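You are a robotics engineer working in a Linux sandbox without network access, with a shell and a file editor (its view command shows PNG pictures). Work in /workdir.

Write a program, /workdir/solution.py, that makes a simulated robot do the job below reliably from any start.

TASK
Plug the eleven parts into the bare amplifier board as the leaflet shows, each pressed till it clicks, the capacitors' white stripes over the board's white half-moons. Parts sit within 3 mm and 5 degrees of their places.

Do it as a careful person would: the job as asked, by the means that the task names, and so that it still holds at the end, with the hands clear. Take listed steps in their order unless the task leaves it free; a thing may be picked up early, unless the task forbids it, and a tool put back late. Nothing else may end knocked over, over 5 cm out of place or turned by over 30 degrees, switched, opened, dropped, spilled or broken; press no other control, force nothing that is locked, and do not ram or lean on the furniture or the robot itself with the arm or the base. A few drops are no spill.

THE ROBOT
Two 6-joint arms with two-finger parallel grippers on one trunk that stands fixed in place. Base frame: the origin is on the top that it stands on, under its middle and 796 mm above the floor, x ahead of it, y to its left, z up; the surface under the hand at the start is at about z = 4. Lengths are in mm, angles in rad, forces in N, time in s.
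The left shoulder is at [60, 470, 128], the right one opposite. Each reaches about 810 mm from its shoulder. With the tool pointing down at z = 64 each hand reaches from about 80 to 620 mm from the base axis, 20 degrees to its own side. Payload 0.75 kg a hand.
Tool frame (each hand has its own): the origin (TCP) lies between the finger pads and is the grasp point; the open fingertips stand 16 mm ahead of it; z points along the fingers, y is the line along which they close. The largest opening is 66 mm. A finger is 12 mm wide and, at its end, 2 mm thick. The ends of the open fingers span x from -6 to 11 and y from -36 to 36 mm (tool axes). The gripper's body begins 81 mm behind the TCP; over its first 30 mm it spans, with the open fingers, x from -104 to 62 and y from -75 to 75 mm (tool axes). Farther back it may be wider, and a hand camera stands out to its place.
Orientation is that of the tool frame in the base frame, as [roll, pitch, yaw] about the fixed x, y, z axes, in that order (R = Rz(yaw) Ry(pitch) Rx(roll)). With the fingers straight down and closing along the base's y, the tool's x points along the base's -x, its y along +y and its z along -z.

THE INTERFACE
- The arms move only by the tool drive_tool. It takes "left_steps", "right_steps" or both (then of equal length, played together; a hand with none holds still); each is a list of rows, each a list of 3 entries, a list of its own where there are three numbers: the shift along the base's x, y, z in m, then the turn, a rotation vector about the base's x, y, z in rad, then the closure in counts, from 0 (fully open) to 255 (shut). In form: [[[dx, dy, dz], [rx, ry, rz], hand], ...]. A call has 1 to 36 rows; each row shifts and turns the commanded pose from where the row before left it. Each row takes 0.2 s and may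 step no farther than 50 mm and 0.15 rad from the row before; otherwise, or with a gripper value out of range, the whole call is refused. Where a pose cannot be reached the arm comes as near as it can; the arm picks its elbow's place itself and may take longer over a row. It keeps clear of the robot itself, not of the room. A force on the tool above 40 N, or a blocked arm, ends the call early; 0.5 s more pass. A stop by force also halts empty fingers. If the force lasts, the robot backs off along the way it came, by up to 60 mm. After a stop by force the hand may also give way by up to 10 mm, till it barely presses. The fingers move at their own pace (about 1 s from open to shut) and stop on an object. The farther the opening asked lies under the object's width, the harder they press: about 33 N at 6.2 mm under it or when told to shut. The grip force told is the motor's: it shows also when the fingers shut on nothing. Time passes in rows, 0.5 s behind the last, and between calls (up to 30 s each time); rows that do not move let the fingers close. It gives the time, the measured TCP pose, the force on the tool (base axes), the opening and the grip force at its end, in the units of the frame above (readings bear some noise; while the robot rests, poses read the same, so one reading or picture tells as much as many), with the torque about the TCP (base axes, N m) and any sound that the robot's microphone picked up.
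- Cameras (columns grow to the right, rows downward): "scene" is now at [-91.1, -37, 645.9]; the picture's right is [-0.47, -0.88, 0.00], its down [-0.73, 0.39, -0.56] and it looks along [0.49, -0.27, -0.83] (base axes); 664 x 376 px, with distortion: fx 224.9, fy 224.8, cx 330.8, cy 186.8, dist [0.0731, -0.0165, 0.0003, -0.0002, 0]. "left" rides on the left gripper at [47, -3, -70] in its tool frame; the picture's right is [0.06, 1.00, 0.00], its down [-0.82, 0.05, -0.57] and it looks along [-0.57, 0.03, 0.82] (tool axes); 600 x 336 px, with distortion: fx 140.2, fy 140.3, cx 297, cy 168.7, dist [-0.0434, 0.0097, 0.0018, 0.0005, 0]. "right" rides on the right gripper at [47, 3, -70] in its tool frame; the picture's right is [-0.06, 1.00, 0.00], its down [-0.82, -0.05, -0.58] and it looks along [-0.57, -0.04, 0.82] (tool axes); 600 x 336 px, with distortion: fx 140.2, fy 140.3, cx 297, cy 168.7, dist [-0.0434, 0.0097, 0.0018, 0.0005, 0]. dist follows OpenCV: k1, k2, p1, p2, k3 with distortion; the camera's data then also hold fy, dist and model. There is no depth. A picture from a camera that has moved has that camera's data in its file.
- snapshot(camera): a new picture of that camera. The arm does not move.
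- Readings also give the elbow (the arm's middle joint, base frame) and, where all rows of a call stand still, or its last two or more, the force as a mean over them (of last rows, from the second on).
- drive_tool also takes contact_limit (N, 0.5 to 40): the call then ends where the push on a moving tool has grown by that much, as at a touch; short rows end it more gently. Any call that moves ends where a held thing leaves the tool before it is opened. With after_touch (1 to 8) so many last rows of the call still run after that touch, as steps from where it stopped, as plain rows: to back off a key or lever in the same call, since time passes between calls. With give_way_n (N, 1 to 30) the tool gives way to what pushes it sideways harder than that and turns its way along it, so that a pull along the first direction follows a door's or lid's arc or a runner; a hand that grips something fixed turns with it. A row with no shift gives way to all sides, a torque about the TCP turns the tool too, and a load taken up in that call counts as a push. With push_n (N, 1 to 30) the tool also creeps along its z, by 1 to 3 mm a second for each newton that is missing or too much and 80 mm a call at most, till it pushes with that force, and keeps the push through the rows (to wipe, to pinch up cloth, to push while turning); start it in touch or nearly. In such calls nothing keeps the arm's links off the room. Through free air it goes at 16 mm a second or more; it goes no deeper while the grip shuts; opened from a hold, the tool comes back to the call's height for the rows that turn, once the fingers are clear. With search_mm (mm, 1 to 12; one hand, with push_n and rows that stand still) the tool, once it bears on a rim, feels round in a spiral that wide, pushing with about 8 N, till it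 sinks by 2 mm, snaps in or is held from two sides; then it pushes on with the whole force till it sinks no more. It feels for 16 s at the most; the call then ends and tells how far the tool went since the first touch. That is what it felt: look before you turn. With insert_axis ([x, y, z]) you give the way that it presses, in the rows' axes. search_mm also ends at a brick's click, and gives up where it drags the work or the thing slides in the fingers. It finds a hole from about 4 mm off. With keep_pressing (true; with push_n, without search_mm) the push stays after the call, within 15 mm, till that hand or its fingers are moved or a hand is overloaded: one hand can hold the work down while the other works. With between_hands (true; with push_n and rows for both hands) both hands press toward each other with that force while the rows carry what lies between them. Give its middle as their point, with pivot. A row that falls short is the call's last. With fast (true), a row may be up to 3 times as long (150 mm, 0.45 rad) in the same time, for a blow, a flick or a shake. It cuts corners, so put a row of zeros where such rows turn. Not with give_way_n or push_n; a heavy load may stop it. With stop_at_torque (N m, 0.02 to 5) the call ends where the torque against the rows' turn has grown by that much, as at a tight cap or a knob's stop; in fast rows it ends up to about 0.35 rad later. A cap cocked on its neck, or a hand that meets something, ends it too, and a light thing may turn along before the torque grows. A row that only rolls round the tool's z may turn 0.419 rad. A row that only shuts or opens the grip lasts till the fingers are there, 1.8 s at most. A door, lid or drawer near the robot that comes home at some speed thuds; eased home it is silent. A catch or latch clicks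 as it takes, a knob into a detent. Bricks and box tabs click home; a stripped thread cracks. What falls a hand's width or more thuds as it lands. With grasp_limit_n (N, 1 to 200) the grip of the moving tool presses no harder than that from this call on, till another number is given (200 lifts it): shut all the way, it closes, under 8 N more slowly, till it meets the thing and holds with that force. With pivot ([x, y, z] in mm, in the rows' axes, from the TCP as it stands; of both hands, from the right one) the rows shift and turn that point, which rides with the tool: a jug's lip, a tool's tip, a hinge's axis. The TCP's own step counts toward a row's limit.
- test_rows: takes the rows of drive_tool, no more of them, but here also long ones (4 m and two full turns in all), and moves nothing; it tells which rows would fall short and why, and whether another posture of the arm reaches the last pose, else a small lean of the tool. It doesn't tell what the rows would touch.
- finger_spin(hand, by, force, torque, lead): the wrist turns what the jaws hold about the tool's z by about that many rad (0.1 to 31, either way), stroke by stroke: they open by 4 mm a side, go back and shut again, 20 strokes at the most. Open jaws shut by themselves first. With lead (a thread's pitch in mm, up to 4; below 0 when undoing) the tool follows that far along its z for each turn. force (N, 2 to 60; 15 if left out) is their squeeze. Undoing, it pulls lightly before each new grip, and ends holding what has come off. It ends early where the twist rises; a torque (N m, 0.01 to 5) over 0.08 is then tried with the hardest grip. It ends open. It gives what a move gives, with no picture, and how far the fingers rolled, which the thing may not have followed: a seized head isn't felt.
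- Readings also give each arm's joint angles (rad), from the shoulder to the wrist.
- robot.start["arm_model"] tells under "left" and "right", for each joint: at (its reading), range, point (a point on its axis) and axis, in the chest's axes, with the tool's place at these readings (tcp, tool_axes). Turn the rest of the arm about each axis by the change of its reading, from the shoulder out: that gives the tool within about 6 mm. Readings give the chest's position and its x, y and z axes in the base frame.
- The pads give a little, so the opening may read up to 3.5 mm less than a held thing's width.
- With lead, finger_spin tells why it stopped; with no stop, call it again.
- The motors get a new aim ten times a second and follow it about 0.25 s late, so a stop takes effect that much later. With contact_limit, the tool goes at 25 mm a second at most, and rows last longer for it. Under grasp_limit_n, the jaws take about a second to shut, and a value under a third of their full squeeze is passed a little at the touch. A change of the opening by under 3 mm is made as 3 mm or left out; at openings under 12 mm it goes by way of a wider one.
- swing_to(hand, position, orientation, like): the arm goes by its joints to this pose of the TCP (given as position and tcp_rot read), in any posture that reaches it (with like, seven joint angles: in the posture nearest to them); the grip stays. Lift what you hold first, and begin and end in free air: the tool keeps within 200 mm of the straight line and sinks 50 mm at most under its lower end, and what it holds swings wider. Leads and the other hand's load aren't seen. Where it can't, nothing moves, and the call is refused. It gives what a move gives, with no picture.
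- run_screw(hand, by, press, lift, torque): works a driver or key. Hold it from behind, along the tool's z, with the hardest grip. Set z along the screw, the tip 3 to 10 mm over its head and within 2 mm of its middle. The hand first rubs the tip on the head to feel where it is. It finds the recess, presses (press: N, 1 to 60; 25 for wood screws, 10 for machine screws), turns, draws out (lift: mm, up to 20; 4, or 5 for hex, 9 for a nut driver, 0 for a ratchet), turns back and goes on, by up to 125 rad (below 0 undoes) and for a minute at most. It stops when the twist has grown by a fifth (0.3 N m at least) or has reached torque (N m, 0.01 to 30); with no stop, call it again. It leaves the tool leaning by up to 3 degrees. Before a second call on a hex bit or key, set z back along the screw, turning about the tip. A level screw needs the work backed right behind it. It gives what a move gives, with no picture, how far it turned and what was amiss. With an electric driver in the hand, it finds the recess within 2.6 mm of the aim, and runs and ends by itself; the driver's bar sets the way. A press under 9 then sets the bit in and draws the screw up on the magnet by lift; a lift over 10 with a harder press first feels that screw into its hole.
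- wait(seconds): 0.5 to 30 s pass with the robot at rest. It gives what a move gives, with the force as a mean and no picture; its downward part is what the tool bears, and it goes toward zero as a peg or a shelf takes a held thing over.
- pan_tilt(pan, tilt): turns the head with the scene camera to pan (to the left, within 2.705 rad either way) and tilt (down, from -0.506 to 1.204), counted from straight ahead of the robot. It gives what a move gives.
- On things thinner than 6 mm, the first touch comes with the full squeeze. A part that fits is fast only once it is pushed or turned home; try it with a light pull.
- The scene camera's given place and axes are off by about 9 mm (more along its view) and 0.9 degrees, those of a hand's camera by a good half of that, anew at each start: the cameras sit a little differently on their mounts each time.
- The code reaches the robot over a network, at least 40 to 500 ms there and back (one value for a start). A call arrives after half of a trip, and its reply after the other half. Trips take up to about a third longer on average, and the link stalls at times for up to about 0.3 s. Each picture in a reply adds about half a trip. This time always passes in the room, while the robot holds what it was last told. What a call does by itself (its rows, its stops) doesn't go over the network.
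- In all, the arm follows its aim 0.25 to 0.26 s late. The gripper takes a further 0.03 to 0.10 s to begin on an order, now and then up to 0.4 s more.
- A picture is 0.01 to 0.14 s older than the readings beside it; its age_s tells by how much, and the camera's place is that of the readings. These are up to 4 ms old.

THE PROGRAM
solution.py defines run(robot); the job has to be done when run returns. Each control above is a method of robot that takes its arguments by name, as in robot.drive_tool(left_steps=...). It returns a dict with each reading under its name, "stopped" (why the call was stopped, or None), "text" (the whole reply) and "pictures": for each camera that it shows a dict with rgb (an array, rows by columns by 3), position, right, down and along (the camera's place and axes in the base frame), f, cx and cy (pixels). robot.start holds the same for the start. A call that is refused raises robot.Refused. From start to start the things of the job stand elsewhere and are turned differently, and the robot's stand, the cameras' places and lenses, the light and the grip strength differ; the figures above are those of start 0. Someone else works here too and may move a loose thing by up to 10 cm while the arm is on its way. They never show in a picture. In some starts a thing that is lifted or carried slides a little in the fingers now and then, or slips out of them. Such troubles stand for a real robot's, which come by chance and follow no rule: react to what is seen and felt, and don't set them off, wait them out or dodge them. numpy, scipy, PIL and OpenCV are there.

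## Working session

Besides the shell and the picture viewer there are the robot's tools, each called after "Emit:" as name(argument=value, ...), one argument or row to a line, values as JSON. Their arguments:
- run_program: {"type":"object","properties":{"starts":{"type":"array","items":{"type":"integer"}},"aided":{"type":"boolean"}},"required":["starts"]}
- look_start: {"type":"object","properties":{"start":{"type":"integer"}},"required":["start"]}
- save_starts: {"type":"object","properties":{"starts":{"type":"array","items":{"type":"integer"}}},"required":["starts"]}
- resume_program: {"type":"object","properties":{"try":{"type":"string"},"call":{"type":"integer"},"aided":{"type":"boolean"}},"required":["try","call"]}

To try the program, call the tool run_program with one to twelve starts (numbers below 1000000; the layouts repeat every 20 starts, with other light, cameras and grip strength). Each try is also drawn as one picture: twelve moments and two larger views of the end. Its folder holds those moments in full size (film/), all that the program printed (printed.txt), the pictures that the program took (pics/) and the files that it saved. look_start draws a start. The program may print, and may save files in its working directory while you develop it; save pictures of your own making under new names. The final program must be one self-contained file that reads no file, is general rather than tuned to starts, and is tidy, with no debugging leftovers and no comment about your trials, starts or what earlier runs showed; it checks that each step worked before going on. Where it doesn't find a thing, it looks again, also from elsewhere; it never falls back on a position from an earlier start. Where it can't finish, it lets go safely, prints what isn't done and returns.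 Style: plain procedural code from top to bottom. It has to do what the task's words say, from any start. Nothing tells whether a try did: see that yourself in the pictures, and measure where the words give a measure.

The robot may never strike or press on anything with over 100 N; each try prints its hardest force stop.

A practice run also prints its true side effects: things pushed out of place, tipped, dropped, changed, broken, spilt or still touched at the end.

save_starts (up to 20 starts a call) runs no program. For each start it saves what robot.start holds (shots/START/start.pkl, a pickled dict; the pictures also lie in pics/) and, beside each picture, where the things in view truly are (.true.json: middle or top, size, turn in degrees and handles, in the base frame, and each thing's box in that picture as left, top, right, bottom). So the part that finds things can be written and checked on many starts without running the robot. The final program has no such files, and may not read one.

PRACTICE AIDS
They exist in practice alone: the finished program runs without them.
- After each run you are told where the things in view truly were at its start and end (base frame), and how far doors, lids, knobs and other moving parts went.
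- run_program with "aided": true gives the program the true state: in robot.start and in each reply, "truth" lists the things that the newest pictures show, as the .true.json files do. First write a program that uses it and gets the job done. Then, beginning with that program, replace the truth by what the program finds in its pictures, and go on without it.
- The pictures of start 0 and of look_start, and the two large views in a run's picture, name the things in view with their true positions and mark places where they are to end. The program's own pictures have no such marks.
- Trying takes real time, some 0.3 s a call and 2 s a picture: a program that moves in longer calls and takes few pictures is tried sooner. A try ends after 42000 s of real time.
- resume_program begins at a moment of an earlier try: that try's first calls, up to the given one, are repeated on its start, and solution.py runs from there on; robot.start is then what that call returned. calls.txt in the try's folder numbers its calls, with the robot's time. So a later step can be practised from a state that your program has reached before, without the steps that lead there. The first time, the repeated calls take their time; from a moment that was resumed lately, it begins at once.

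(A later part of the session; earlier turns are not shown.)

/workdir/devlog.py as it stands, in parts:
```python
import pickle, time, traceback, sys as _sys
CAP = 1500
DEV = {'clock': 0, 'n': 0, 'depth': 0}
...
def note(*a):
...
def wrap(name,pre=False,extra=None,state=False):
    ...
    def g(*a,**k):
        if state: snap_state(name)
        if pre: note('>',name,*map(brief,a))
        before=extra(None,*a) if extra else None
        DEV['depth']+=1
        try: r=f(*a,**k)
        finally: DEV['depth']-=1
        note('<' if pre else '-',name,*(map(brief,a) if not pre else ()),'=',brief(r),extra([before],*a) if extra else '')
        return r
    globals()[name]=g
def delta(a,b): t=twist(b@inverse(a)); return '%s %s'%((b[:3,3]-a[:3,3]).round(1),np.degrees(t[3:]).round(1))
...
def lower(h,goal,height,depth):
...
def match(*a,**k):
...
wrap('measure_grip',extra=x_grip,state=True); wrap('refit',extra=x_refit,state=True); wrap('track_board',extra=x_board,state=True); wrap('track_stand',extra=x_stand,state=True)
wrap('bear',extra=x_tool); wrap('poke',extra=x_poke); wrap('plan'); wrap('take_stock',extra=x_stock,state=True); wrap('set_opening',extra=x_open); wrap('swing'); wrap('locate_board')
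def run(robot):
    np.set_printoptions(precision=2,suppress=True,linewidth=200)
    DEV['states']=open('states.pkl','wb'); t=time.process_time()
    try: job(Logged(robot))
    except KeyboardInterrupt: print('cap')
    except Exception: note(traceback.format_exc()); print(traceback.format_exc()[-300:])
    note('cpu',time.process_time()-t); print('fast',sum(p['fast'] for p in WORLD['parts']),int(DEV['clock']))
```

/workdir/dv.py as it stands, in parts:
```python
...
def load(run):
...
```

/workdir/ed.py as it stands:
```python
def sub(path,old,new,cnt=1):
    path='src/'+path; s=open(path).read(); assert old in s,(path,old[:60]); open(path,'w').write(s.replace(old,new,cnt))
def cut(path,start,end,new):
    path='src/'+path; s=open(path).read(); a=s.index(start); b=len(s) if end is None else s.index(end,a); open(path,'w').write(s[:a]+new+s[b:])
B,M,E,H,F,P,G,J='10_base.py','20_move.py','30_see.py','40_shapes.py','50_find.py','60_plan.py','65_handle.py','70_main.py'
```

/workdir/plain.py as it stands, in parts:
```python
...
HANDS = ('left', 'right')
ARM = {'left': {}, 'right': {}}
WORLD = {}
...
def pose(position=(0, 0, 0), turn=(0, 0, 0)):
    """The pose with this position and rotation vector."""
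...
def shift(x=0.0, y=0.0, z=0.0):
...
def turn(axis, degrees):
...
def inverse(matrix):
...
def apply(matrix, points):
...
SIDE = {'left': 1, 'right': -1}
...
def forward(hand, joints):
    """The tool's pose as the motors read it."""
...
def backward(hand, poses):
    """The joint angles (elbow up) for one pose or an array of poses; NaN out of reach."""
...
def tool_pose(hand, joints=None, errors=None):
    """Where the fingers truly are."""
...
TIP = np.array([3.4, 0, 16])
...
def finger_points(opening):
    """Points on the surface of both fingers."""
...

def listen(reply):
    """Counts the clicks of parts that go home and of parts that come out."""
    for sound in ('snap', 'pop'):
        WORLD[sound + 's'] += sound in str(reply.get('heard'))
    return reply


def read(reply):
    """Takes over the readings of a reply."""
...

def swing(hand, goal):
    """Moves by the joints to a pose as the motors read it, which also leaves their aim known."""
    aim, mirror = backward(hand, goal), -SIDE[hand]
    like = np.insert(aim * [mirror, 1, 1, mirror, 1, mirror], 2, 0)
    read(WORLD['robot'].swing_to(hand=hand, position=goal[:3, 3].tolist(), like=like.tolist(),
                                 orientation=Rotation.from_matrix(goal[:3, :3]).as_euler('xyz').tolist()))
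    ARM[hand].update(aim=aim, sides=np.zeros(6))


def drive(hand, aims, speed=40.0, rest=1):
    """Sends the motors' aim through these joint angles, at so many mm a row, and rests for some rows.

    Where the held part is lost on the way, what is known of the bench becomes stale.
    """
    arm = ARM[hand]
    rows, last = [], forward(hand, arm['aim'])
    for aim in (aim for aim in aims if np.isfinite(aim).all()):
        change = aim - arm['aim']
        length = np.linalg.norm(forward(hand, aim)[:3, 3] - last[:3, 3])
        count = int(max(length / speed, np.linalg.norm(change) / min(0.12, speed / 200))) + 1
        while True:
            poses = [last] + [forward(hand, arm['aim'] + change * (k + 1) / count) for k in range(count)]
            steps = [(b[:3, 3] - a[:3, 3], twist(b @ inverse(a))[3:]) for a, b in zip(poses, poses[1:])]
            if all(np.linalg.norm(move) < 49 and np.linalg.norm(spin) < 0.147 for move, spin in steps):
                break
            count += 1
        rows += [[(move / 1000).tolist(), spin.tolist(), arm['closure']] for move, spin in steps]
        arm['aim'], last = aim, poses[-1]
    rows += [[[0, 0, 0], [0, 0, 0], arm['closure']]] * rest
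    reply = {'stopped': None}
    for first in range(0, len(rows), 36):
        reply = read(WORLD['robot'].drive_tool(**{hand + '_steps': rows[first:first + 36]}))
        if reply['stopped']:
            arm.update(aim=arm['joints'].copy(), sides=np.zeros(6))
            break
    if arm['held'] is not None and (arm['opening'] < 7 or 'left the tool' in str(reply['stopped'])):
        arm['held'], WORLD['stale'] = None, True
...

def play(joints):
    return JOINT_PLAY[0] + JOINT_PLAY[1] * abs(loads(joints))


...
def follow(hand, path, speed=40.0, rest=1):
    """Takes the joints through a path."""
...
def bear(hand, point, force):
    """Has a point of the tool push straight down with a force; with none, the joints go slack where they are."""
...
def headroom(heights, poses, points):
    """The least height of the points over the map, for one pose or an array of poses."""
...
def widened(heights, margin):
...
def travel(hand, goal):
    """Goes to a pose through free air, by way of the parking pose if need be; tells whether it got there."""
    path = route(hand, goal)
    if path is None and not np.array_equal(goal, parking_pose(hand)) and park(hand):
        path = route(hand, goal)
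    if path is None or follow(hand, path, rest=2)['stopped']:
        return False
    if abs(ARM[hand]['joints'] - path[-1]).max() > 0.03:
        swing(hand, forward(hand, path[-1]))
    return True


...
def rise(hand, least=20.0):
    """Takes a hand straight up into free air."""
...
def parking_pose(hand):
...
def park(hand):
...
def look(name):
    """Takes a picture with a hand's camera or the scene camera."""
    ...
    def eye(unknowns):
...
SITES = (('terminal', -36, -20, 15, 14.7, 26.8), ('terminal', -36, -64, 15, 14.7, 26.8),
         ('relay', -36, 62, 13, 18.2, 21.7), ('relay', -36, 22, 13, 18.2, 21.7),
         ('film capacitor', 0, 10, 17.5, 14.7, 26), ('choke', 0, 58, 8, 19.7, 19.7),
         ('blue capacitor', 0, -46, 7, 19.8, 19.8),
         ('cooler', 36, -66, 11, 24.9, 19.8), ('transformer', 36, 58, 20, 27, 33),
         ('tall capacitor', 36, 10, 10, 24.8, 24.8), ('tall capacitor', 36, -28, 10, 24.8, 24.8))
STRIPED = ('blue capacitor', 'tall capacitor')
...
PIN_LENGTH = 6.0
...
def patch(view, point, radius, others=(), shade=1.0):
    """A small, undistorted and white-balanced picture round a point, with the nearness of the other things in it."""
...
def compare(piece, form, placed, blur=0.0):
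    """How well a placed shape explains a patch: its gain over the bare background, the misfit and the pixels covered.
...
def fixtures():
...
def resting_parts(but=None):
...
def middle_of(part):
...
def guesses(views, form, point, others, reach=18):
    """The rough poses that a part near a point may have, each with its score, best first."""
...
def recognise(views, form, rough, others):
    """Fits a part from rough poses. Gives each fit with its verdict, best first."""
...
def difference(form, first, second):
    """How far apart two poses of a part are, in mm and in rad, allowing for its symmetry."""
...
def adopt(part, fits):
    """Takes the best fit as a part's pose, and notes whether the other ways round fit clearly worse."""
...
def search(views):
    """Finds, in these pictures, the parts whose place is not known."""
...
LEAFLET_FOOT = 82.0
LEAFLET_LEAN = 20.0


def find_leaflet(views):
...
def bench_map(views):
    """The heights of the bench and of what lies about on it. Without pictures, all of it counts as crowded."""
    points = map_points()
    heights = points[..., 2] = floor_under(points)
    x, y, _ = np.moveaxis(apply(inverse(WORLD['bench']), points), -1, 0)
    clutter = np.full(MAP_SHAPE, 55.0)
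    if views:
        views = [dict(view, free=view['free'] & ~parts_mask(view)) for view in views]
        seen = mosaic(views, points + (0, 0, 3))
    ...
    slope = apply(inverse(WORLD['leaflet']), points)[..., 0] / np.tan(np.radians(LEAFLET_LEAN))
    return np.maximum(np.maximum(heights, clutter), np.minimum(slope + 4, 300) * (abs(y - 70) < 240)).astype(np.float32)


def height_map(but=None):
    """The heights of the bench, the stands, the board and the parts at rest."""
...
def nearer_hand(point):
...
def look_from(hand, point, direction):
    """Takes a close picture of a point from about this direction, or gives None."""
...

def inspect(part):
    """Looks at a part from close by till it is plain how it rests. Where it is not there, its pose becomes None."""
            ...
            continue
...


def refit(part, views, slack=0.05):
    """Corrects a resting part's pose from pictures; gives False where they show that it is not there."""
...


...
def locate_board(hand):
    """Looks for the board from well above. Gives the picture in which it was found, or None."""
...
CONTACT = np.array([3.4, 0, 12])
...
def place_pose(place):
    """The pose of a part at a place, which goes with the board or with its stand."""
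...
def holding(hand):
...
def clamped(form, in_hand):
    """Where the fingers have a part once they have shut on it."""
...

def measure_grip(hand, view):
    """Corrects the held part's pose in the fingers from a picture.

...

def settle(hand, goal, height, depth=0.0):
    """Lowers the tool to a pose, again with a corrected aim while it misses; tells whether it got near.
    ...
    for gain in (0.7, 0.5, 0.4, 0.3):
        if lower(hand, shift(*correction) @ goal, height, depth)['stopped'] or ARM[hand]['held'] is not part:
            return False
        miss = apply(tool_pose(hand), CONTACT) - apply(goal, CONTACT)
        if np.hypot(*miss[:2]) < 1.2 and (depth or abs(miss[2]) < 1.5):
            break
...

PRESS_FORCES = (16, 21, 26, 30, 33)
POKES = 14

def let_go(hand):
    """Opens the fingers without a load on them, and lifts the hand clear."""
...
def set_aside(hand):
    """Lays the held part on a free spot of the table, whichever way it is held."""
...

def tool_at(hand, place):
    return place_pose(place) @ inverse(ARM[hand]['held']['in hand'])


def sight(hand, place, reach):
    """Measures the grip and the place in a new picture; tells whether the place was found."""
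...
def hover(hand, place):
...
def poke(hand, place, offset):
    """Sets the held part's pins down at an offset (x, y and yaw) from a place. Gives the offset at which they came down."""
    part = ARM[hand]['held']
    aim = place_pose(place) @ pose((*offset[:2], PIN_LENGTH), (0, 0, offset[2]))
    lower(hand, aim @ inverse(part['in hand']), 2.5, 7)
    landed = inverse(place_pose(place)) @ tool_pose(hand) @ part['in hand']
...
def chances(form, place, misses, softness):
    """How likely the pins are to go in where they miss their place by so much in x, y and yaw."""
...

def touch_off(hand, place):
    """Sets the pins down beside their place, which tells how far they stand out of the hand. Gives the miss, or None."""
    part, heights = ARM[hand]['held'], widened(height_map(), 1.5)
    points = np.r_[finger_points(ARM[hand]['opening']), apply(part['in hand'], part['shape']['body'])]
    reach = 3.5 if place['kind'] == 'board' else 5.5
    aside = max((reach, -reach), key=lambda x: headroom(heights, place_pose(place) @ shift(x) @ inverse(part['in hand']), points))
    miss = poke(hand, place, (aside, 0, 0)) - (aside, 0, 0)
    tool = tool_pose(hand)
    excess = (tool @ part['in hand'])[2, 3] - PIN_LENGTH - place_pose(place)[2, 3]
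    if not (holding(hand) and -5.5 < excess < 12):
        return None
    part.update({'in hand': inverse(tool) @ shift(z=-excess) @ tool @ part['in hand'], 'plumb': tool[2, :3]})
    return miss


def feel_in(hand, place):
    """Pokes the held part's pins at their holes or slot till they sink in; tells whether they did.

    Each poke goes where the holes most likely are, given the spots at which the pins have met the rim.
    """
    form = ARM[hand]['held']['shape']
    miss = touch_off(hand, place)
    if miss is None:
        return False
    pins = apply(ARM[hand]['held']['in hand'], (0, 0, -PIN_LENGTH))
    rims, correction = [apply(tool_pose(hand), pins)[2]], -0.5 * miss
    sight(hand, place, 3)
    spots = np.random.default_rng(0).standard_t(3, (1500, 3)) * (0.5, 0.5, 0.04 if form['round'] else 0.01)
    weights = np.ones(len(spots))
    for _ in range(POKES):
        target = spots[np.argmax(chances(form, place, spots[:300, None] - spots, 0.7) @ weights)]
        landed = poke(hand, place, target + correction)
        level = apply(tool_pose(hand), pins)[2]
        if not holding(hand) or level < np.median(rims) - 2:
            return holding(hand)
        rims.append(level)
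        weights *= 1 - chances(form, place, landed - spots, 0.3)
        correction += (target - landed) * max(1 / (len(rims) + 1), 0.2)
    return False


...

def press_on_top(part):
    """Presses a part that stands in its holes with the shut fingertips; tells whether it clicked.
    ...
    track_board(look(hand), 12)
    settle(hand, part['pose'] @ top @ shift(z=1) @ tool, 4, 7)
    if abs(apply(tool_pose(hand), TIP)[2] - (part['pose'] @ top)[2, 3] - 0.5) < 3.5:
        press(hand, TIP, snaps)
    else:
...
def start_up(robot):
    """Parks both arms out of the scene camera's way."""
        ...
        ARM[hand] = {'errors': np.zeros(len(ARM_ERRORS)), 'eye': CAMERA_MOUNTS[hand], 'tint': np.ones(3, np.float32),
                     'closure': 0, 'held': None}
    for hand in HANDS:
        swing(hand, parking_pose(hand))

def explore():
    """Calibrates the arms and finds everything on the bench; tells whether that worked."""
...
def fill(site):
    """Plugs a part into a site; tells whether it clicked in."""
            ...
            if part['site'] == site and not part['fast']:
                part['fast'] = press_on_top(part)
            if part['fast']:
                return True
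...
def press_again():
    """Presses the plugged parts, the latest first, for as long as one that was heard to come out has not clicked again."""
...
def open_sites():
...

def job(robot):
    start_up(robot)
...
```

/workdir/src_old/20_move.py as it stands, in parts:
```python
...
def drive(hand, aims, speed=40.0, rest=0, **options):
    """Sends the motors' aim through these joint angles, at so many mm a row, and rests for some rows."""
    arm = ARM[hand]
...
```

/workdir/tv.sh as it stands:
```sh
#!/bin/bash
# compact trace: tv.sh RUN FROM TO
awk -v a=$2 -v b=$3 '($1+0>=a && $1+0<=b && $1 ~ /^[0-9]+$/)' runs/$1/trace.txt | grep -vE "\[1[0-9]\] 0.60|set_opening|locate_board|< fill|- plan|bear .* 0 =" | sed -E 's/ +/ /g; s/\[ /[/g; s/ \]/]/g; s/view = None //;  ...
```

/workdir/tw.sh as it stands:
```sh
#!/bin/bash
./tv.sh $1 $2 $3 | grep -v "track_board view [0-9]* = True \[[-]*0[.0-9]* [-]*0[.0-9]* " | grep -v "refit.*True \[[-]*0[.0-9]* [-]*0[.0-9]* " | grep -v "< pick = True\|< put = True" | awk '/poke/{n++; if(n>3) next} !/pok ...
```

```bash
cd /workdir && ./tw.sh 011_start52 60 420 | head -150
```

```text
 69 121.8 - take_stock [31] = None 
 69 121.8 > fill 0
 69 121.8 > pick termi@T[328.4 -327.8 16.]/0/0 right T[3.4 0 20.]/180/180 24.00
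 76 165.8 lower miss [0.2 0.8 0.2] [1.3, 0.8, 2.7]
 79 168.4 - measure_grip right [4.6 0 -3.9] [0 10.2 0.1] g3.24 m0.47 n966
 79 168.4 > put right boardT[320.3 -121.7 25.3]/0/0
 81 172.8 - measure_grip right [-4.9 -0.1 5.] [-0.2 -8.6 0.] g1.09 m0.19 n831
 83 179.5 - poke right [3.50 0 0] = [4.17 1.08 -0.] z 4.6 F [-2.4, -3.0, 16.2] 
 84 179.5 - measure_grip right [0.8 0 -0.] [0.2 0 -0.1] g1.14 m0.53 n1141
 85 184.8 - poke right [-0.37 -0.52 -0.] = [0.19 0.61 -0.] z 1.2 F [0.7, 1.2, 8.0] 
 86 186.2 !! right snap None 
 86 186.2 - bear right [3.42 -0.05 18.9] 16 = moved [-0.6 -0.7 -1.3] F [2.5, 3.1, 22.1]
 89 191.3 > fill 1
 89 191.3 > pick termi@T[321.2 43.6 15.8]/0/0 right T[-3.4 0 20.]/180/0 24.00
 95 204.3 lower miss [0.2 0.6 0.3] [0.6, 1.0, 1.4]
 98 207.1 - measure_grip right [6.5 0.2 -5.8] [0.1 11.9 0.] g3.62 m0.94 n1028
 98 207.1 > set_aside right
101 !! right None stopped in row 11 (right hand): the force on the tool passed its limit at 42 N (the readings a
101 lower miss [1.7 1.8 6.1] [-0.9, -1.4, -0.5]
104 < set_aside = None 
113 - swing right T[184.4 -205.1 69.9]/146/-89 = None 
114 - inspect termi@None merit -1.00
114 > look_round
145 - take_stock [15] = None 
145 < look_round = None 
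145 > pick termi@T[196.9 -210.5 5.2]/89/-50 right T[-14.1 0 14.4]/104/180 24.00
152 lower miss [-0.8 -0.2 0.2] [0.3, 0.8, 2.2]
155 - measure_grip right [-0.1 0 -0.] [0 0 0.] g3.55 m0.24 n847
155 > put right tableT[192.4 97.2 5.8]/90/180
157 - measure_grip right [0.2 -0.1 0.1] [0 0 -0.] g4.52 m0.17 n835
159 lower miss [-0.4 -0.1 -0.6] [-0.2, -1.1, 7.8]
168 - inspect termi@T[193.6 97.5 5.8]/91/-8 merit 1.52
168 > pick termi@T[193.6 97.5 5.8]/91/-8 left T[-14.3 0 14.1]/135/0 24.00
175 lower miss [-0.2 0.8 0.5] [-0.2, -0.2, 2.3]
178 - measure_grip left [-0.8 0 0.8] [0 0 -0.] g3.62 m0.50 n621
178 > put left slotT[322. 35. 16.]/0/0
180 - measure_grip left [0.1 0 -0.1] [0 0 -0.] g2.63 m0.70 n659
180 - track_stand  = True [0 0 0.] [0 0 0.]
182 - poke left [-5.50 0 0] = [-5.05 -0.59 -0.] z 4.7 F [-1.1, -0.5, 4.8] 
183 - measure_grip left [-0.2 0 -0.2] [0 0 0.] g2.32 m0.68 n592
183 - track_stand  = True [-0.7 0 0.] [0 0 0.]
184 - poke left [-0.23 0.37 0.] = [0.21 1.52 0.] z 0.7 F [0.0, -0.6, 1.8] 
185 - bear left [0.69 -0.05 19.26] 6 = moved [-0.1 0.2 -0.4] F [0.4, -1.3, 5.9]
189 > pick termi@T[321.5 37.1 16.]/0/0 right T[0 3.4 20.]/180/-90 12.00
196 lower miss [-0.4 -1. 1.9] [-0.1, 1.8, 2.4]
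197 lower miss [-0.5 -0.8 1.4] [0.8, 2.3, 2.4]
200 - measure_grip right [-0.2 -0.1 0.] [0 0 -0.] g2.88 m0.20 n623
200 > put right boardT[320.8 -165.4 25.4]/0/0
202 - measure_grip right [0 0 0.] [0 0 -0.] g1.70 m0.13 n645
204 - poke right [3.50 0 0] = [2.66 0.81 -0.] z 5.5 F [-1.5, -3.3, 18.0] 
205 - measure_grip right [-8.2 0.2 -6.3] [0.2 -2.9 0.] g1.79 m0.26 n709
206 - poke right [0.38 -0.39 0.] = [1.39 -0.28 0.] z 12.1 F [-6.1, -7.5, 27.6] 
207 - poke right [-0.09 -0.29 -0.] = [0.45 -0.26 -0.] z 12.1 F [-5.5, -6.5, 29.6] 
220 < put = False 
220 > set_aside right
223 !! right None stopped in row 11 (right hand): the force on the tool passed its limit at 43 N (the readings a
223 lower miss [2.7 1.2 5.6] [-0.9, -1.3, -0.2]
226 < set_aside = None 
234 - swing right T[203.5 -211.9 49.9]/165/0 = None 
235 - inspect termi@None merit 0.40
235 > look_round
266 - take_stock [15] = None 
266 < look_round = None 
266 > pick termi@T[186.9 -201.2 5.8]/90/-79 right T[-13.5 -3.4 5.]/90/89 22.00
273 lower miss [-0.8 0.8 0.4] [1.2, 1.3, 2.9]
276 < pick = False 
280 - inspect termi@T[186.6 -204.1 5.9]/91/-87 merit 1.53
280 > pick termi@T[186.6 -204.1 5.9]/91/-87 right T[-14. 0.2 5.]/90/-75 22.00
286 lower miss [-0.2 -0.5 0.] [1.5, 0.4, 6.2]
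289 - measure_grip right [-0.6 -0.3 0.2] [0 0 0.1] g4.65 m0.29 n921
289 > put right tableT[178.7 102.8 5.8]/90/-45
291 - measure_grip right [0.2 0 -0.1] [0 0 0.] g4.24 m0.17 n947
293 lower miss [0.8 0.4 -0.3] [0.1, -0.4, 7.7]
302 - inspect termi@T[179.6 103.6 5.1]/90/68 merit 1.54
302 > pick termi@T[179.6 103.6 5.1]/90/68 right T[-14.3 0 14.1]/135/0 24.00
306 - refit termi@T[178. 104.3 5.1]/88/-29 True [-1.6 0.7 0.] [-1.2 -0.7 -0.8] g3.88 m0.28 n992
309 lower miss [1.1 -0.1 0.9] [1.7, 1.1, 1.8]
312 - measure_grip right [-0.8 -0.2 0.8] [0 0 0.] g4.38 m0.42 n755
312 > put right slotT[321. 34.2 16.]/0/0
314 - measure_grip right [0 0.3 -6.5] [0 -11.8 0.] g2.98 m0.49 n901
314 - track_stand  = True [0 0 0.] [0 0 0.]
316 - poke right [5.50 0 0] = [7.25 0.23 0.] z 7.3 F [-1.3, -5.3, 11.3] 
317 - measure_grip right [1.6 -0.2 4.5] [-0.1 10.9 0.] g2.34 m0.44 n778
317 - track_stand  = True [0.2 0 0.] [0 0 0.]
318 - poke right [-0.89 -0.04 -0.] = [0.96 0.6 0.] z 4.4 F [-0.7, 1.7, 7.1] 
319 - poke right [-1.66 0.59 -0.] = [-0.8 0.75 0.] z 4.6 F [-0.5, 1.2, 5.3] 
323 - bear right [-0.61 -0.11 20.29] 6 = moved [0 -0.2 -0.2] F [1.4, 7.7, 7.4]
327 - refit termi@T[318. 32.9 16.]/0/-1 True [-0.8 2. 0.8] [0 0 -0.3] g2.26 m0.31 n549
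327 > pick termi@T[318. 32.9 16.]/0/-1 right T[0 3.4 20.]/180/-90 12.00
333 lower miss [1.3 -1.1 0.6] [0.4, 0.0, 1.9]
334 lower miss [1.1 -1.5 1.] [0.6, 2.0, 2.0]
337 - measure_grip right [-0.3 0 0.] [0 0 -0.] g2.93 m0.23 n622
337 > put right boardT[320.7 -165.6 25.5]/0/0
339 - measure_grip right [-0.8 0 -0.] [0 0 -0.] g1.66 m0.20 n650
341 - poke right [3.50 0 0] = [4.57 0.05 -0.] z 5.3 F [-1.7, -3.4, 17.2] 
342 - measure_grip right [-11.1 0.2 -4.2] [0.2 -9.1 -0.1] g1.38 m0.23 n701
343 - poke right [-0.57 -0.01 -0.] = [1.88 -0.95 0.] z 9.9 F [-3.9, -3.3, 24.6] 
344 - poke right [-1.21 0.32 -0.] = [0.71 -0.19 -0.] z 9.2 F [-2.9, -2.3, 24.7] 
357 < put = False 
357 > put right boardT[320.9 -165.6 25.]/0/0
359 - measure_grip right [-0.8 0 -0.] [-0.2 0 0.1] g1.41 m0.36 n647
361 - poke right [3.50 0 0] = [6.26 -0.72 -0.] z 9.3 F [-5.0, -5.2, 22.4] 
362 - measure_grip right [14.4 -0.2 0.8] [0 15.7 0.] g1.35 m0.14 n646
363 - poke right [-1.42 0.38 0.] = [0.1 0.63 -0.] z 0.7 F [0.1, 0.6, 10.5] 
364 !! right snap None 
364 - bear right [3.63 -0.03 19.06] 16 = moved [-0.3 0.1 -1.2] F [2.7, 4.1, 24.0]
367 > fill 2
367 > pick relay@T[327.8 -275.7 16.]/0/0 right T[0 3.4 21.]/180/-90 15.50
373 lower miss [1. -1.9 -2.] [1.1, 0.3, 1.5]
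374 lower miss [1. -2.4 -0.4] [1.2, 0.7, 2.0]
377 - measure_grip right [0.5 -0.1 0.] [0 0 0.] g2.81 m0.23 n708
377 > put right boardT[320.1 -39.9 25.1]/0/0
379 - measure_grip right [0 0 0.] [0 0 -0.] g1.56 m0.36 n711
381 - poke right [3.50 0 0] = [6.25 -1.79 -0.01] z 5.9 F [-4.2, -6.0, 12.8] 
382 - measure_grip right [0 0 0.] [0 0 0.] g1.42 m0.37 n723
383 - poke right [-1.41 0.92 0.] = [0.45 0.98 -0.] z 5.0 F [-1.4, -1.7, 13.7] 
384 - poke right [-1.69 0.4 0.] = [0.43 -0.05 -0.] z 4.1 F [1.3, 1.1, 15.0] 
397 < put = False 
397 > put right boardT[319.5 -39.8 25.4]/0/0
399 - measure_grip right [2.7 0.2 -8.2] [0 2. -0.1] g2.08 m0.58 n856
401 - poke right [3.50 0 0] = [9.04 0.43 -0.01] z 14.3 F [-1.7, -3.8, 24.6] 
402 - measure_grip right [-3.1 -0.2 0.2] [0 0 0.1] g1.62 m0.27 n735
402 - track_board view 3 = False [0 0 0.] [0 0 0.]
403 - poke right [-2.81 -0.2 0.] = [0.75 -1.73 -0.01] z 6.0 F [-0.6, -2.8, 18.1] 
404 - poke right [-3.07 0.39 0.] = [0.24 -1.65 -0.] z 5.8 F [-1.2, -4.6, 17.9] 
406 - bear right [2.75 -0.08 20.68] 16 = moved [0.2 -0.2 -0.9] F [-1.5, -1.4, 22.1]
407 !! right snap None 
407 - bear right [2.75 -0.08 20.68] 21 = moved [-0.2 -0.4 -2.4] F [0.4, 0.2, 22.9]
410 > fill 3
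410 > pick relay@T[323.3 143.6 15.9]/0/-1 left T[0 -0.2 21.5]/165/89 15.50
414 - refit relay@T[321.4 142.7 16.]/0/-2 True [-1.9 -0.9 0.] [0 0 -1.7] g2.45 m0.33 n564
417 lower miss [0.6 -0.9 0.4] [-0.4, -1.7, 2.4]
420 - measure_grip left [-0.2 0 0.1] [0 0 -0.] g2.79 m0.41 n649
420 > put left boardT[319.8 -80.2 25.1]/0/0
```

```bash
cd /workdir && for r in 52 42 46 41 47 44; do echo == $r; grep -E "> pick|> put|poke|bear .* (16|21|26|30|33) =|snap|pop|press_on_top" runs/011_start$r/trace.txt | awk '
/> pick/{split($5,a,"@"); kind=a[1]; next}
/> put/{if($6 ~ /^board/){printf "\n%s %s %s:", $1, kind, substr($5,1,1); on=1} else on=0; next}
/> press_on_top/{printf "\n   TOP:"; on=1; next}
on&&/poke/{match($0,/ z [-0-9.]+/); z=substr($0,RSTART+3,RLENGTH-3); match($0,/, [-0-9.]+\] toolx/); f=substr($0,RSTART+2,RLENGTH-9); printf " %s/%d", z, f; next}
on&&/bear/{match($0,/\] [0-9]+ =/); F=substr($0,RSTART+2,RLENGTH-4); match($0,/[-0-9.]+ *\] F/); m=substr($0,RSTART,RLENGTH-3); printf " B%s(%s)", F, m; next}
on&&/snap/{printf " SNAP"} on&&/pop/{printf " POP"}'; echo; done | cut -c1-260
```

```text
== 52

79 termi r: 4.6/16 1.2/8 SNAP B16(-1.3)
200 termi r: 5.5/18 12.1/27 12.1/29 12.1/29 12.0/30 11.9/30 12.0/27 11.9/28 11.8/30 11.8/29 12.0/31 11.9/29 11.7/31 11.7/31 11.8/30
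337 termi r: 5.3/17 9.9/24 9.2/24 9.6/22 9.0/21 8.7/22 8.3/22 8.3/22 8.0/22 8.1/23 7.8/24 7.7/22 7.5/22 7.2/22 9.4/27
357 termi r: 9.3/22 0.7/10 SNAP B16(-1.2)
377 relay r: 5.9/12 5.0/13 4.1/15 3.6/16 3.4/16 3.6/16 3.7/15 3.9/17 4.0/17 4.1/18 5.8/19 5.9/16 5.9/18 5.7/17 5.6/16
397 relay r: 14.3/24 6.0/18 5.8/17 3.9/15 B16(-0.9) SNAP B21(-2.4)
420 relay l: 5.7/8 4.9/10 6.1/11 5.1/8 4.2/9 6.0/12 4.9/14 4.9/14 5.1/12 6.0/14 5.0/10 6.0/13 5.3/14 4.8/12 5.4/16
440 relay l: 5.9/13 3.9/14 SNAP B16(-3.6)
462 film r: 5.1/17 6.0/19 4.3/14 4.1/14 6.0/20 6.0/19 3.9/14 B16(-1. ) SNAP B21(-2.4)
489 choke r: 5.8/17 6.0/17 0.9/11 SNAP B16(-1.2)
511 blue r: 5.4/17 5.6/19 4.3/14 5.7/18 3.8/13 3.6/12 SNAP B16(-3.8)
540 coole r: 5.7/19 1.5/15 SNAP B16(-1. )
562 trans l: 5.9/8 1.4/4 SNAP B16(-1.5)
583 tall r: 5.3/16 4.5/12 5.2/12 4.7/10 4.5/13
== 42

79 termi r: 5.7/17 1.2/10 SNAP B16(-1.2)
101 termi r: 2.3/11 1.1/7 SNAP B16(-1.5)
122 relay r: 15.7/23 5.6/15 5.4/14 5.7/15 6.7/15 4.7/13 4.9/15 6.9/16 6.8/18 4.5/15 3.8/14 3.9/16 4.1/14 4.3/15 4.6/16
142 relay r: 14.4/23 4.2/12 3.4/15 3.2/15 3.1/14 3.4/14 3.4/15 3.5/19 3.6/17 3.7/15 3.5/17 3.6/16 3.5/18 3.6/18 3.6/17
162 relay r: 5.6/15 5.3/12 5.5/9 5.7/12 5.1/11 6.7/14 4.5/14 5.0/16 6.7/17 6.8/12 6.6/17 6.6/17 5.9/16 6.5/16 4.8/15
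182 relay r: 6.3/18 4.9/13 5.1/15 5.5/17 4.9/12 5.0/14 6.3/17 5.4/18 8.7/21 8.6/22 8.7/18 8.8/21 7.8/20 8.9/19 5.6/19
229 relay l:
239 relay l:
249 relay l:
259 relay l:
353 relay r:
551 relay r:
== 46

79 termi r: 5.4/17 1.1/7 SNAP B16(-1.3)
99 termi r: 6.0/18 5.2/17 0.6/6 SNAP B16(-0.5)
120 relay r: 3.8/15 5.5/16 4.2/10 4.6/10 3.3/12 5.8/18 5.8/16 5.8/16 5.7/18 5.7/18 5.7/17 5.8/18 5.6/14 5.6/16 5.7/19
140 relay r: 5.8/18 4.2/13 5.0/20 6.1/15 6.1/15 6.1/19 6.1/18 6.0/18 6.0/16 5.9/18 3.7/13 B16(-1.1) SNAP B21(-2.5)
170 relay l: 7.1/10 5.4/6 5.0/10 5.9/14 4.6/11 5.8/12 4.9/8 4.3/11 5.9/14 3.9/12 4.4/10 8.0/16 7.7/16 7.6/15 8.4/13
190 relay l: 8.6/15 5.5/8 6.3/13 5.2/9 4.8/9 6.2/13 4.9/10 4.3/12 4.5/12 4.9/11 5.9/13 6.3/12 4.8/10 5.5/12 6.3/9
210 relay l: 6.1/11 6.2/12 4.4/10 4.9/9 4.4/11 5.7/12 4.5/12 5.0/8 5.9/13 5.6/13 4.5/10 4.9/9 3.9/12 4.0/12 5.0/15
231 relay l: 6.0/15 6.0/15 4.3/13 4.4/12 4.2/13 3.7/14 5.6/15 5.9/16 5.7/14 5.1/16 5.7/12 5.2/17 4.9/18 5.7/16 6.2/15
308 relay l: 3.6/5 4.6/7 4.8/7 4.6/8 5.2/8 4.4/7 4.6/7 4.7/8 4.6/9 4.5/7 5.5/8 4.3/9 5.4/9 5.4/9 5.4/9
353 relay r: 5.2/20 3.6/16 SNAP B16(-3.2)
416 film r: 6.2/16 5.8/17 4.5/17 3.7/13 SNAP B16(-3.6)
440 choke r: 5.5/17 5.9/18 5.8/18 0.8/13 B16(-3.3) B21(-1. ) B26(0.3)
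   TOP: B16(-0. ) SNAP B21(-1.2)
489 blue r: 5.8/17 3.9/10 SNAP B16(-3.8)
509 coole r: 5.5/18 3.6/13 -0.4/2 B16(-1. ) SNAP B21(-1.5)
533 trans l: 6.2/13 5.9/9 0.9/6 SNAP B16(-1.2)
554 tall r: 5.3/15
== 41

80 termi r: 17.1/34 0.2/7 SNAP B16(-1.2)
101 termi r: 2.8/14 1.1/11 SNAP B16(-1. )
121 relay r: 5.8/15 4.7/10 4.6/11 6.0/16 3.9/14 5.9/15 5.7/16 6.0/15 6.0/16 5.9/17 5.6/16 5.9/15 5.7/16 5.8/16 5.8/17
141 relay r: 5.6/13 4.6/11 4.6/12 4.3/14 4.3/13 6.0/15 4.0/13 5.8/17 6.0/18 5.9/17 5.7/18 5.8/17 5.7/18 5.9/18 5.6/19
161 relay r: 5.7/14 4.5/11 6.1/13 4.9/11 4.3/13 5.0/14 6.1/16 6.3/16 5.8/16 6.0/17 4.4/13 6.0/15 5.8/17 5.6/16 5.1/14
182 relay r: 6.1/16 4.9/11 4.5/13 4.8/11 5.9/15 4.4/13 4.6/11 4.2/12 5.9/15 5.8/15 4.6/11 4.5/11 4.6/11 5.9/15 4.4/11
229 relay l: 4.7/13 4.7/9 4.6/8 4.9/12 4.9/10 4.6/12 4.9/10 4.6/13 5.2/15 5.6/15 6.1/14 6.0/15 5.8/14 5.9/15 4.0/13
249 relay l: 6.1/14 4.0/12 3.8/16 5.6/14 5.0/15 5.6/13 4.9/14 5.3/16 5.6/11 5.5/14 5.5/12 5.6/12 5.3/15 5.6/15 5.3/11
269 relay l: 5.8/15 4.1/11 5.6/16 5.1/16 6.2/13 4.7/13 4.8/16 5.2/14 4.8/16 4.6/16 4.8/17 5.0/15 5.0/16 4.9/15 5.9/16
289 relay l: 6.0/12 6.0/10 4.7/8 4.8/8 4.4/10 4.8/8 5.9/9 5.8/11 4.8/7 4.5/8 4.6/9 5.8/11 5.7/10 4.6/10 5.7/12
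387 relay l: 2.3/7 2.5/6 2.6/9 2.3/7 2.2/8 2.3/7 2.1/7 2.7/7 2.4/6 2.8/4 2.8/5 2.8/7 2.7/6 2.5/4 2.4/7
428 relay r: 5.8/14 4.9/9 4.6/9 5.8/15 4.6/11 4.8/9 4.5/12 4.8/14 4.4/12 5.0/9 4.9/10 5.7/16 4.7/14 5.7/16 5.7/16
448 relay r: 5.6/16 6.1/18 4.2/14 6.1/17 6.2/18 6.2/18 6.3/18 5.9/19 6.0/18 6.1/18 5.9/18 6.0/17 6.1/18 6.0/19 5.8/19
468 relay r: 6.0/18 5.9/19 5.9/19 3.8/14 B16(-1.5) SNAP B21(-2.2)
515 relay r: 3.8/11 5.0/10 4.8/12
== 47

105 termi r: 5.9/19 10.4/23 10.0/27 9.9/26 9.7/26 9.7/27 9.6/27 9.8/25 9.8/26 9.5/26 9.5/27 9.3/26 9.3/29 9.2/28 9.1/26
202 termi r: 5.6/13 4.5/13 1.7/6 B16(-0.5) B21(-0. ) B26(0.1) B30(-0.1) B33(0. )
   TOP: B16(-0.1) SNAP B21(-1. )
330 termi r: 5.5/19 15.7/0 15.5/28 15.4/32 15.3/32 15.2/31 15.3/31 15.3/30 15.2/30 15.2/30 15.2/31 15.2/31 14.9/31 14.9/32 15.1/32
463 termi r: 5.4/13 6.1/12 6.0/13 5.9/12 5.9/11 5.7/16 6.2/12 6.2/13 1.4/1 B16(-0.5) B21(-0.5) B26(0. ) B30(-0.1) B33(0. )
   TOP: B16(0. ) B21(-0.1) SNAP B26(-0.9)
505 relay r: 5.4/14 6.3/16 5.6/15 5.4/12 5.2/13 5.0/12 5.1/13 6.5/18 4.9/13 5.1/12 6.4/17 5.0/12 6.3/17 5.3/13 5.1/13
525 relay r: 5.9/17 5.5/19 5.4/18 5.3/18 4.7/14 4.7/15 3.8/17 3.6/19 3.8/18 3.9/19 3.9/19 4.1/18 6.0/20 6.2/20 3.7/15
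545 relay r: 3.9/19 6.0/20 5.8/19 4.7/20 5.1/21 3.9/18 3.4/21 SNAP B16(-3. )
571 relay r: 14.5/1 7.1/3 7.0/2 6.8/4 6.7/4 6.7/4 6.9/3 6.4/3 8.1/6 7.8/5 8.4/11 7.8/10
== 44

84 termi r: 8.8/21 0.1/3 SNAP B16(-1.8)
172 termi r: 5.3/18 1.2/6 B16(-0.3) B21(-0.1) SNAP B26(-0.8)
193 relay r: 6.0/16 4.3/12 4.3/9 4.3/8 3.9/11 5.3/16 4.4/10 5.3/16 5.3/15 5.2/12 5.4/16 5.2/16 5.1/16 5.2/17 4.2/16
213 relay r: 5.2/18 4.4/12 5.5/17 6.1/18 6.0/18 6.3/16 6.1/17 6.1/18 6.3/16 6.1/17 6.1/18 5.8/19 5.4/18 6.0/19 6.2/19
233 relay r: 6.2/16 4.5/10 4.4/10 5.8/15 4.6/14 4.1/11 5.8/17 5.7/16 5.8/17 5.7/16 5.5/16 5.8/17 5.6/17 5.6/16 5.5/16
254 relay r: 3.7/17 3.6/13 B16(-2.8) B21(-0.3) B26(-0.3) SNAP B30(-0.7)
278 relay l: 5.5/10 4.0/11 5.5/13 4.6/13 5.8/11 5.9/14 5.7/13 5.8/14 5.8/13 5.1/14 5.2/11 4.8/14 5.7/13 5.4/15 4.8/14
298 relay l: 4.6/13 7.1/14 5.6/12 7.2/14 7.3/14 6.9/15 7.1/14 7.1/13 6.6/16 7.0/16 7.3/14 6.7/15 6.4/12 6.5/14 7.1/16
318 relay l: 7.0/13 6.1/13 6.4/12 4.5/12 5.8/15 5.4/14 5.7/13 5.5/15 6.3/13 6.3/14 6.3/12 6.3/16 6.4/14 5.2/16 6.2/15
338 relay l: 5.9/14 6.2/14 6.1/15 6.4/13 4.4/13 6.2/14 6.3/14 6.2/15 6.2/15 6.4/15 6.3/15 6.2/15 6.2/16 6.2/15 6.1/16
454 relay l: 4.6/5 5.0/6 5.2/7 5.5/5 5.3/5 5.2/5 5.2/5 5.1/5 5.7/5 5.4/5 5.6/4 5.8/4 5.8/3 5.6/3 5.8/5
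496 relay r:
```

```bash
cd /workdir && cp -r src src_011 && cat > e1.py <<'EOF'
from ed import *
# ---- moving
cut(M,"def swing(hand, goal):","def drive(",'''def swing(hand, aim):
    """Sends the motors' aim straight to these joint angles, which also undoes the drift that rows leave in it."""
    goal, mirror, robot = forward(hand, aim), -SIDE[hand], WORLD['robot']
    like = np.insert(aim * [mirror, 1, 1, mirror, 1, mirror], 2, 0)
    try:
        reply = read(robot.swing_to(hand=hand, position=goal[:3, 3].tolist(), like=like.tolist(),
                                    orientation=Rotation.from_matrix(goal[:3, :3]).as_euler('xyz').tolist()))
    except robot.Refused:
        return
    ARM[hand].update(aim=aim, sides=np.zeros(6), drift=0)
    take_note(hand, reply)


def take_note(hand, reply):
    """Notes where a move was stopped, and where the held part was lost on the way."""
    arm = ARM[hand]
    if reply['stopped']:
        arm.update(aim=arm['joints'].copy(), sides=np.zeros(6), drift=DRIFT_LIMIT)
    if arm['held'] is not None and (arm['opening'] < 7 or 'left the tool' in str(reply['stopped'])):
        arm['held'], WORLD['stale'] = None, True


''')
sub(M,'''def listen(reply):''','''DRIFT_LIMIT = 6  # moving calls after which the motors' aim is set anew


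def listen(reply):''')
sub(M,'''    """Sends the motors' aim through these joint angles, at so many mm a row, and rests for some rows.

    Where the held part is lost on the way, what is known of the bench becomes stale.
    """''','''    """Sends the motors' aim through these joint angles, at so many mm a row, and rests for some rows."""''')
cut(M,"    rows += [[[0, 0, 0], [0, 0, 0], arm['closure']]] * rest","def play(",'''    arm['drift'] += len(rows) > 0
    rows += [[[0, 0, 0], [0, 0, 0], arm['closure']]] * rest
    for first in range(0, len(rows), 36):
        reply = read(WORLD['robot'].drive_tool(**{hand + '_steps': rows[first:first + 36]}))
        take_note(hand, reply)
        if reply['stopped']:
            return False
    return True


''')
sub(M,'''and rests for some rows."""''','''and rests for some rows.

    Like the moves that build on it, it tells whether it ran to its end.
    """''')
sub(M,'''    if path is None or follow(hand, path, rest=2)['stopped']:
        return False
    if abs(ARM[hand]['joints'] - path[-1]).max() > 0.03:
        swing(hand, forward(hand, path[-1]))
    return True''','''    if path is None or not follow(hand, path, rest=2):
        return False
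    if ARM[hand]['drift'] >= DRIFT_LIMIT or abs(ARM[hand]['joints'] - path[-1]).max() > 0.03:
        swing(hand, ARM[hand]['aim'])
    return True''')
# ---- finding
sub(F,'''    return np.maximum(np.maximum(heights, clutter), np.minimum(slope + 4, 300) * (abs(y - 70) < 240)).astype(np.float32)''',
'''    leaflet, trunk = np.minimum(slope + 4, 300) * (abs(y - 70) < 240), 170 * (points[..., 0] < TRUNK_FRONT)
    return np.max([heights, clutter, leaflet, trunk], 0).astype(np.float32)''')
sub(F,'''LEAFLET_LEAN = 20.0
''','''LEAFLET_LEAN = 20.0
TRUNK_FRONT = 45.0
''')
cut(F,"def inspect(part):","def refit(",'''def examine(part):
    """Looks at a part from close by till it is plain how it rests. Gives the pictures."""
    form, views, point = part['shape'], [], middle_of(part)
    hand = nearer_hand(point)
    telling = part['pose'][:3, 0 if abs(part['pose'][2, 2]) > 0.7 else 2] * (1, 1, 0)
    aside = np.cross(telling, (0, 0, 1))
    for direction in (telling, -telling, aside, -aside):
        view = look_from(hand, point, direction + (0, 0, 1.3))
        views += [view] if view else []
        if len(views) < 2:
            continue
        others = fixtures() + resting_parts(part)
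        rough = [placed for placed, _ in guesses(views, form, point, others, 12)]
        if rough:
            adopt(part, recognise(views, form, rough, others))
            if part['sure'] and part['merit'] > 1:
                break
    return views


def inspect(part):
    """Examines a part, also where it has got to nearby. Where it is not found, its pose becomes None."""
    part['inspected'] = True
    for _ in range(2):
        views = examine(part)
        if len(views) < 2 or part['merit'] >= 0.75:
            return
        part['pose'] = None
        search(views)
        if part['pose'] is None:
            break
    part['pose'], WORLD['stale'] = None, True


''')
# ---- handling
cut(G,"def measure_grip(","def settle(",'''def measure_grip(hand, view, leaning=False):
    """Corrects the held part's pose in the fingers from a picture.

    One picture tells its height and lean poorly. So the height stays as it was where the part last bore on something,
    and the lean changes only where that is asked for and fits plainly better.
    """
    part = ARM[hand]['held']
    form, frame = part['shape'], turn('y', np.degrees(np.arctan2(part['plumb'][0], part['plumb'][2])))
    prior = inverse(frame) @ clamped(form, part['in hand'])
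    close = dict(view, camera=inverse(frame) @ ARM[hand]['eye'])
    pieces = [patch(close, apply(prior, form['middle']), np.linalg.norm(form['size']) / 2 + 14, shade=0.35)]
    rolling = np.r_[0, 0, 0, abs(prior[:3, 2]) * 0.1 * (form['kind'] in STRIPED and not part['straight'])]
    pivot = apply(inverse(frame), CONTACT)

    def best_fit(xs, leans, spreads):
        starts = [pose(pivot + (x, 0, 0), (0, lean, 0)) @ shift(*-pivot) @ prior for x, lean in itertools.product(xs, leans)]
        starts.sort(key=lambda start: compare(pieces[0], form, start, 0.7)[0] @ (-1, 1, 0))
        fits = [match(pieces, form, prior, rolling + spreads, (1, 0.5, 0.5, 0, 0), start, 0.2) for start in starts[:2]]
        placed, verdict = max(fits, key=lambda entry: entry[1] @ (1, -1, 0))
        return placed, verdict[1] / max(verdict[2], 1)

    placed, misfit = best_fit((-4, -2, 0, 2, 4), [0], (2, 0.2, 0.02, 0.002, 0.001, 0.002))
    if leaning:
        leant, less = best_fit((-3, 0, 3), (-0.2, 0, 0.2), (3, 0.2, 0.02, 0.002, 0.15, 0.002))
        if less < 0.8 * misfit and difference(form, placed, leant)[1] > 0.07:
            placed = leant
    part['in hand'] = frame @ placed


''')
sub(G,'''        if lower(hand, shift(*correction) @ goal, height, depth)['stopped'] or ARM[hand]['held'] is not part:''',
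'''        if not lower(hand, shift(*correction) @ goal, height, depth) or ARM[hand]['held'] is not part:''')
sub(G,"np.hypot(*miss[:2]) < 1.2 and","np.hypot(*miss[:2]) < 1.5 and")
sub(G,'''PRESS_FORCES = (16, 21, 26, 30, 33)
POKES = 14''','''PRESS_FORCES = (16, 21, 26, 30, 34, 42)
POKES = 7''')
cut(G,"def touch_off(","def press_on_top(",'''def touch_off(hand, place):
    """Sets the pins down beside their place, which tells how far they stand out of the hand. Gives the miss, or None.

    A height that is far from the one expected is tried again on the other side.
    """
    part, heights = ARM[hand]['held'], widened(height_map(), 1.5)
    points = np.r_[finger_points(ARM[hand]['opening']), apply(part['in hand'], part['shape']['body'])]
    reach, touches = 4.2 if place['kind'] == 'board' else 5.5, []
    for aside in sorted((reach, -reach), key=lambda x: -headroom(heights, tool_at(hand, place, shift(x)), points)):
        miss = poke(hand, place, (aside, 0, 0)) - (aside, 0, 0)
        if not holding(hand):
            return None
        touches.append((clearance(hand, place), miss, tool_pose(hand)))
        if abs(touches[-1][0]) < 2.2:
            break
    excess, miss, tool = min(touches, key=lambda touch: abs(touch[0]))
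    if not -5.5 < excess < 14:
        return None
    part.update({'in hand': inverse(tool) @ shift(z=-excess) @ tool @ part['in hand'], 'plumb': tool[2, :3]})
    return miss


def feel_in(hand, place):
    """Pokes the held part's pins at their holes or slot till they sink in; tells whether they did.

    Each poke goes where the holes most likely are, given the spots at which the pins have met the rim. Pins that sink
    only a little may have met their contacts, so they get a push.
    """
    part, snaps, on_board = ARM[hand]['held'], WORLD['snaps'], place['kind'] == 'board'
    miss = touch_off(hand, place)
    if miss is None or WORLD['snaps'] > snaps:
        return WORLD['snaps'] > snaps
    sight(hand, place, 3)
    rims, correction = [0.0], -0.5 * miss
    spots = np.random.default_rng(0).standard_t(3, (1500, 3)) * (0.5, 0.5, 0.04 if part['shape']['round'] else 0.01)
    weights = np.ones(len(spots))
    for _ in range(POKES):
        target = spots[np.argmax(chances(part['shape'], place, spots[:300, None] - spots, 0.7) @ weights)]
        landed = poke(hand, place, target + correction)
        if holding(hand) and on_board and -2 < clearance(hand, place) - np.median(rims) < -0.55:
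            bear(hand, part['in hand'][:3, 3], 21)
        if not holding(hand) or clearance(hand, place) - np.median(rims) < (-1.5 if on_board else -3):
            return holding(hand)
        rims.append(clearance(hand, place))
        weights *= 1 - chances(part['shape'], place, landed - spots, 0.3)
        correction += (target - landed) * max(1 / (len(rims) + 1), 0.2)
    return False


def press(hand, point, snaps, forces):
    """Pushes down harder and harder, till more than so many clicks have been heard."""
    for force in forces:
        if WORLD['snaps'] > snaps or not bear(hand, point, force):
            break


def put(hand, place):
    """Brings the held part to a place and lets go of it there; tells whether that was done."""
    part, snaps, pops = ARM[hand]['held'], WORLD['snaps'], WORLD['pops']
    on_board, standing = place['kind'] == 'board', place['kind'] in ('board', 'slot')
    if not hover(hand, place):
        return False
    if not sight(hand, place, 12) and not (on_board and locate_board(hand) and holding(hand) and hover(hand, place)):
        WORLD['stale'] = True
        return False
    down = feel_in(hand, place) if standing else settle(hand, tool_at(hand, place), 3, 4)
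    if down and standing:
        press(hand, part['in hand'][:3, 3], snaps, PRESS_FORCES[:4] if on_board else [6])
    if not (down and holding(hand)):
        rise(hand)
        if holding(hand):
            measure_grip(hand, look(hand), standing)
        return False
    let_go(hand)
    part.update(site=place.get('site'), fast=WORLD['snaps'] - snaps > WORLD['pops'] - pops, sure=standing)
    if on_board:
        part['pose'] = place_pose(place)
    elif standing:
        part['sure'] = refit(part, [look(hand)])
    return True


''')
sub(G,'''def tool_at(hand, place):
    return place_pose(place) @ inverse(ARM[hand]['held']['in hand'])
''','''def tool_at(hand, place, offset=np.eye(4)):
    return place_pose(place) @ offset @ inverse(ARM[hand]['held']['in hand'])


def clearance(hand, place):
    """The height of the held part's pins over the top of a place."""
    return apply(tool_pose(hand) @ ARM[hand]['held']['in hand'], (0, 0, -PIN_LENGTH))[2] - place_pose(place)[2, 3]
''')
sub(G,'''    aim = place_pose(place) @ pose((*offset[:2], PIN_LENGTH), (0, 0, offset[2]))
    lower(hand, aim @ inverse(part['in hand']), 2.5, 7)''','''    lower(hand, tool_at(hand, place, pose((*offset[:2], PIN_LENGTH), (0, 0, offset[2]))), 2.5, 7)''')
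sub(G,'''    settle(hand, part['pose'] @ top @ shift(z=1) @ tool, 4, 7)
    if abs(apply(tool_pose(hand), TIP)[2] - (part['pose'] @ top)[2, 3] - 0.5) < 3.5:
        press(hand, TIP, snaps)''','''    settle(hand, part['pose'] @ top @ shift(z=2) @ tool, 6, 7)
    if -2.8 < apply(tool_pose(hand), TIP)[2] - (part['pose'] @ top)[2, 3] < 7.5:
        press(hand, TIP, snaps, PRESS_FORCES)''')
# ---- main
sub(J,''''closure': 0, 'held': None}
    for hand in HANDS:
        swing(hand, parking_pose(hand))''',''''closure': 0, 'held': None, 'sides': np.zeros(6), 'drift': DRIFT_LIMIT}
    read(robot.start)
    for hand in HANDS:
        ARM[hand]['aim'] = ARM[hand]['joints'].copy()
        swing(hand, backward(hand, parking_pose(hand)))''')
sub(J,'''                part['fast'] = press_on_top(part)
''','''                part['fast'] = press_on_top(part) or (part['site'] == site and press_on_top(part))
''')
EOF
python e1.py && grep -n "stopped" src/*.py && sed -i "s/^CAP = 1500/CAP = 1500/" devlog.py && cat build.sh && python - <<'EOF'
import pickle
s=pickle.load(open('/workdir/shots/0/start.pkl','rb')); print([k for k in s])
EOF
```

```text
src/20_move.py:37:    """Notes where a move was stopped, and where the held part was lost on the way."""
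src/20_move.py:39:    if reply['stopped']:
src/20_move.py:41:    if arm['held'] is not None and (arm['opening'] < 7 or 'left the tool' in str(reply['stopped'])):
src/20_move.py:69:        if reply['stopped']:
#!/bin/bash
# usage: build.sh [extra files]  (dev build)
cd /workdir; cat src/[0-8]*.py devlog.py "$@" > solution.py; python -m pyflakes solution.py 2>/dev/null; python -c "import solution"; cat src/[0-8]*.py > plain.py
['stopped', 'text', 'clock', 'left_position', 'left_tcp_rot', 'left_force', 'left_moment', 'left_opening', 'left_finger_force', 'left_joint angles', 'left_elbow', 'right_position', 'right_tcp_rot', 'right_force', 'right_moment', 'right_opening', 'right_finger_force', 'right_joint angles', 'right_elbow', 'chest position', 'chest axes', 'head pan, tilt', 'pictures', 'arm_model']
```

```bash
cd /workdir && cat > e2.py <<'EOF'
from ed import *
cut(J,"def job(robot):",None,'''def free_hands():
    """Lays down what the hands hold and takes them up into free air."""
    for hand in HANDS:
        rise(hand)
        if holding(hand):
            set_aside(hand)
    WORLD['stale'] = True


def run(robot):
    start_up(robot)
    if not explore():
        print('Not done: the board was not made out, so no part is plugged in.')
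        return
    for _ in range(2):
        for site in open_sites():
            try:
                fill(site)
                press_again()
            except (robot.Refused, ValueError, cv2.error) as trouble:
                print('Broke off at a', SITES[site][0], '-', trouble)
                free_hands()
    for hand in HANDS:
        park(hand)
    if open_sites():
        print('Not done. Not plugged in:', ', '.join(SITES[site][0] for site in open_sites()))
''')
s=open('devlog.py').read()
s=s.replace("def run(robot):\n    np.set","job=run\ndef run(robot):\n    np.set")
s=s.replace("""        try: r=f(*a,**k)
        finally""","""        try: r=f(*a,**k)
        except Exception:
            if name=='fill': note(traceback.format_exc())
            raise
        finally""")
s=s.replace("wrap('swing');","")
s=s.replace("CAP = 1500","CAP = 1600")
open('devlog.py','w').write(s)
EOF
python e2.py && ./build.sh
```

```text
(no output)
```

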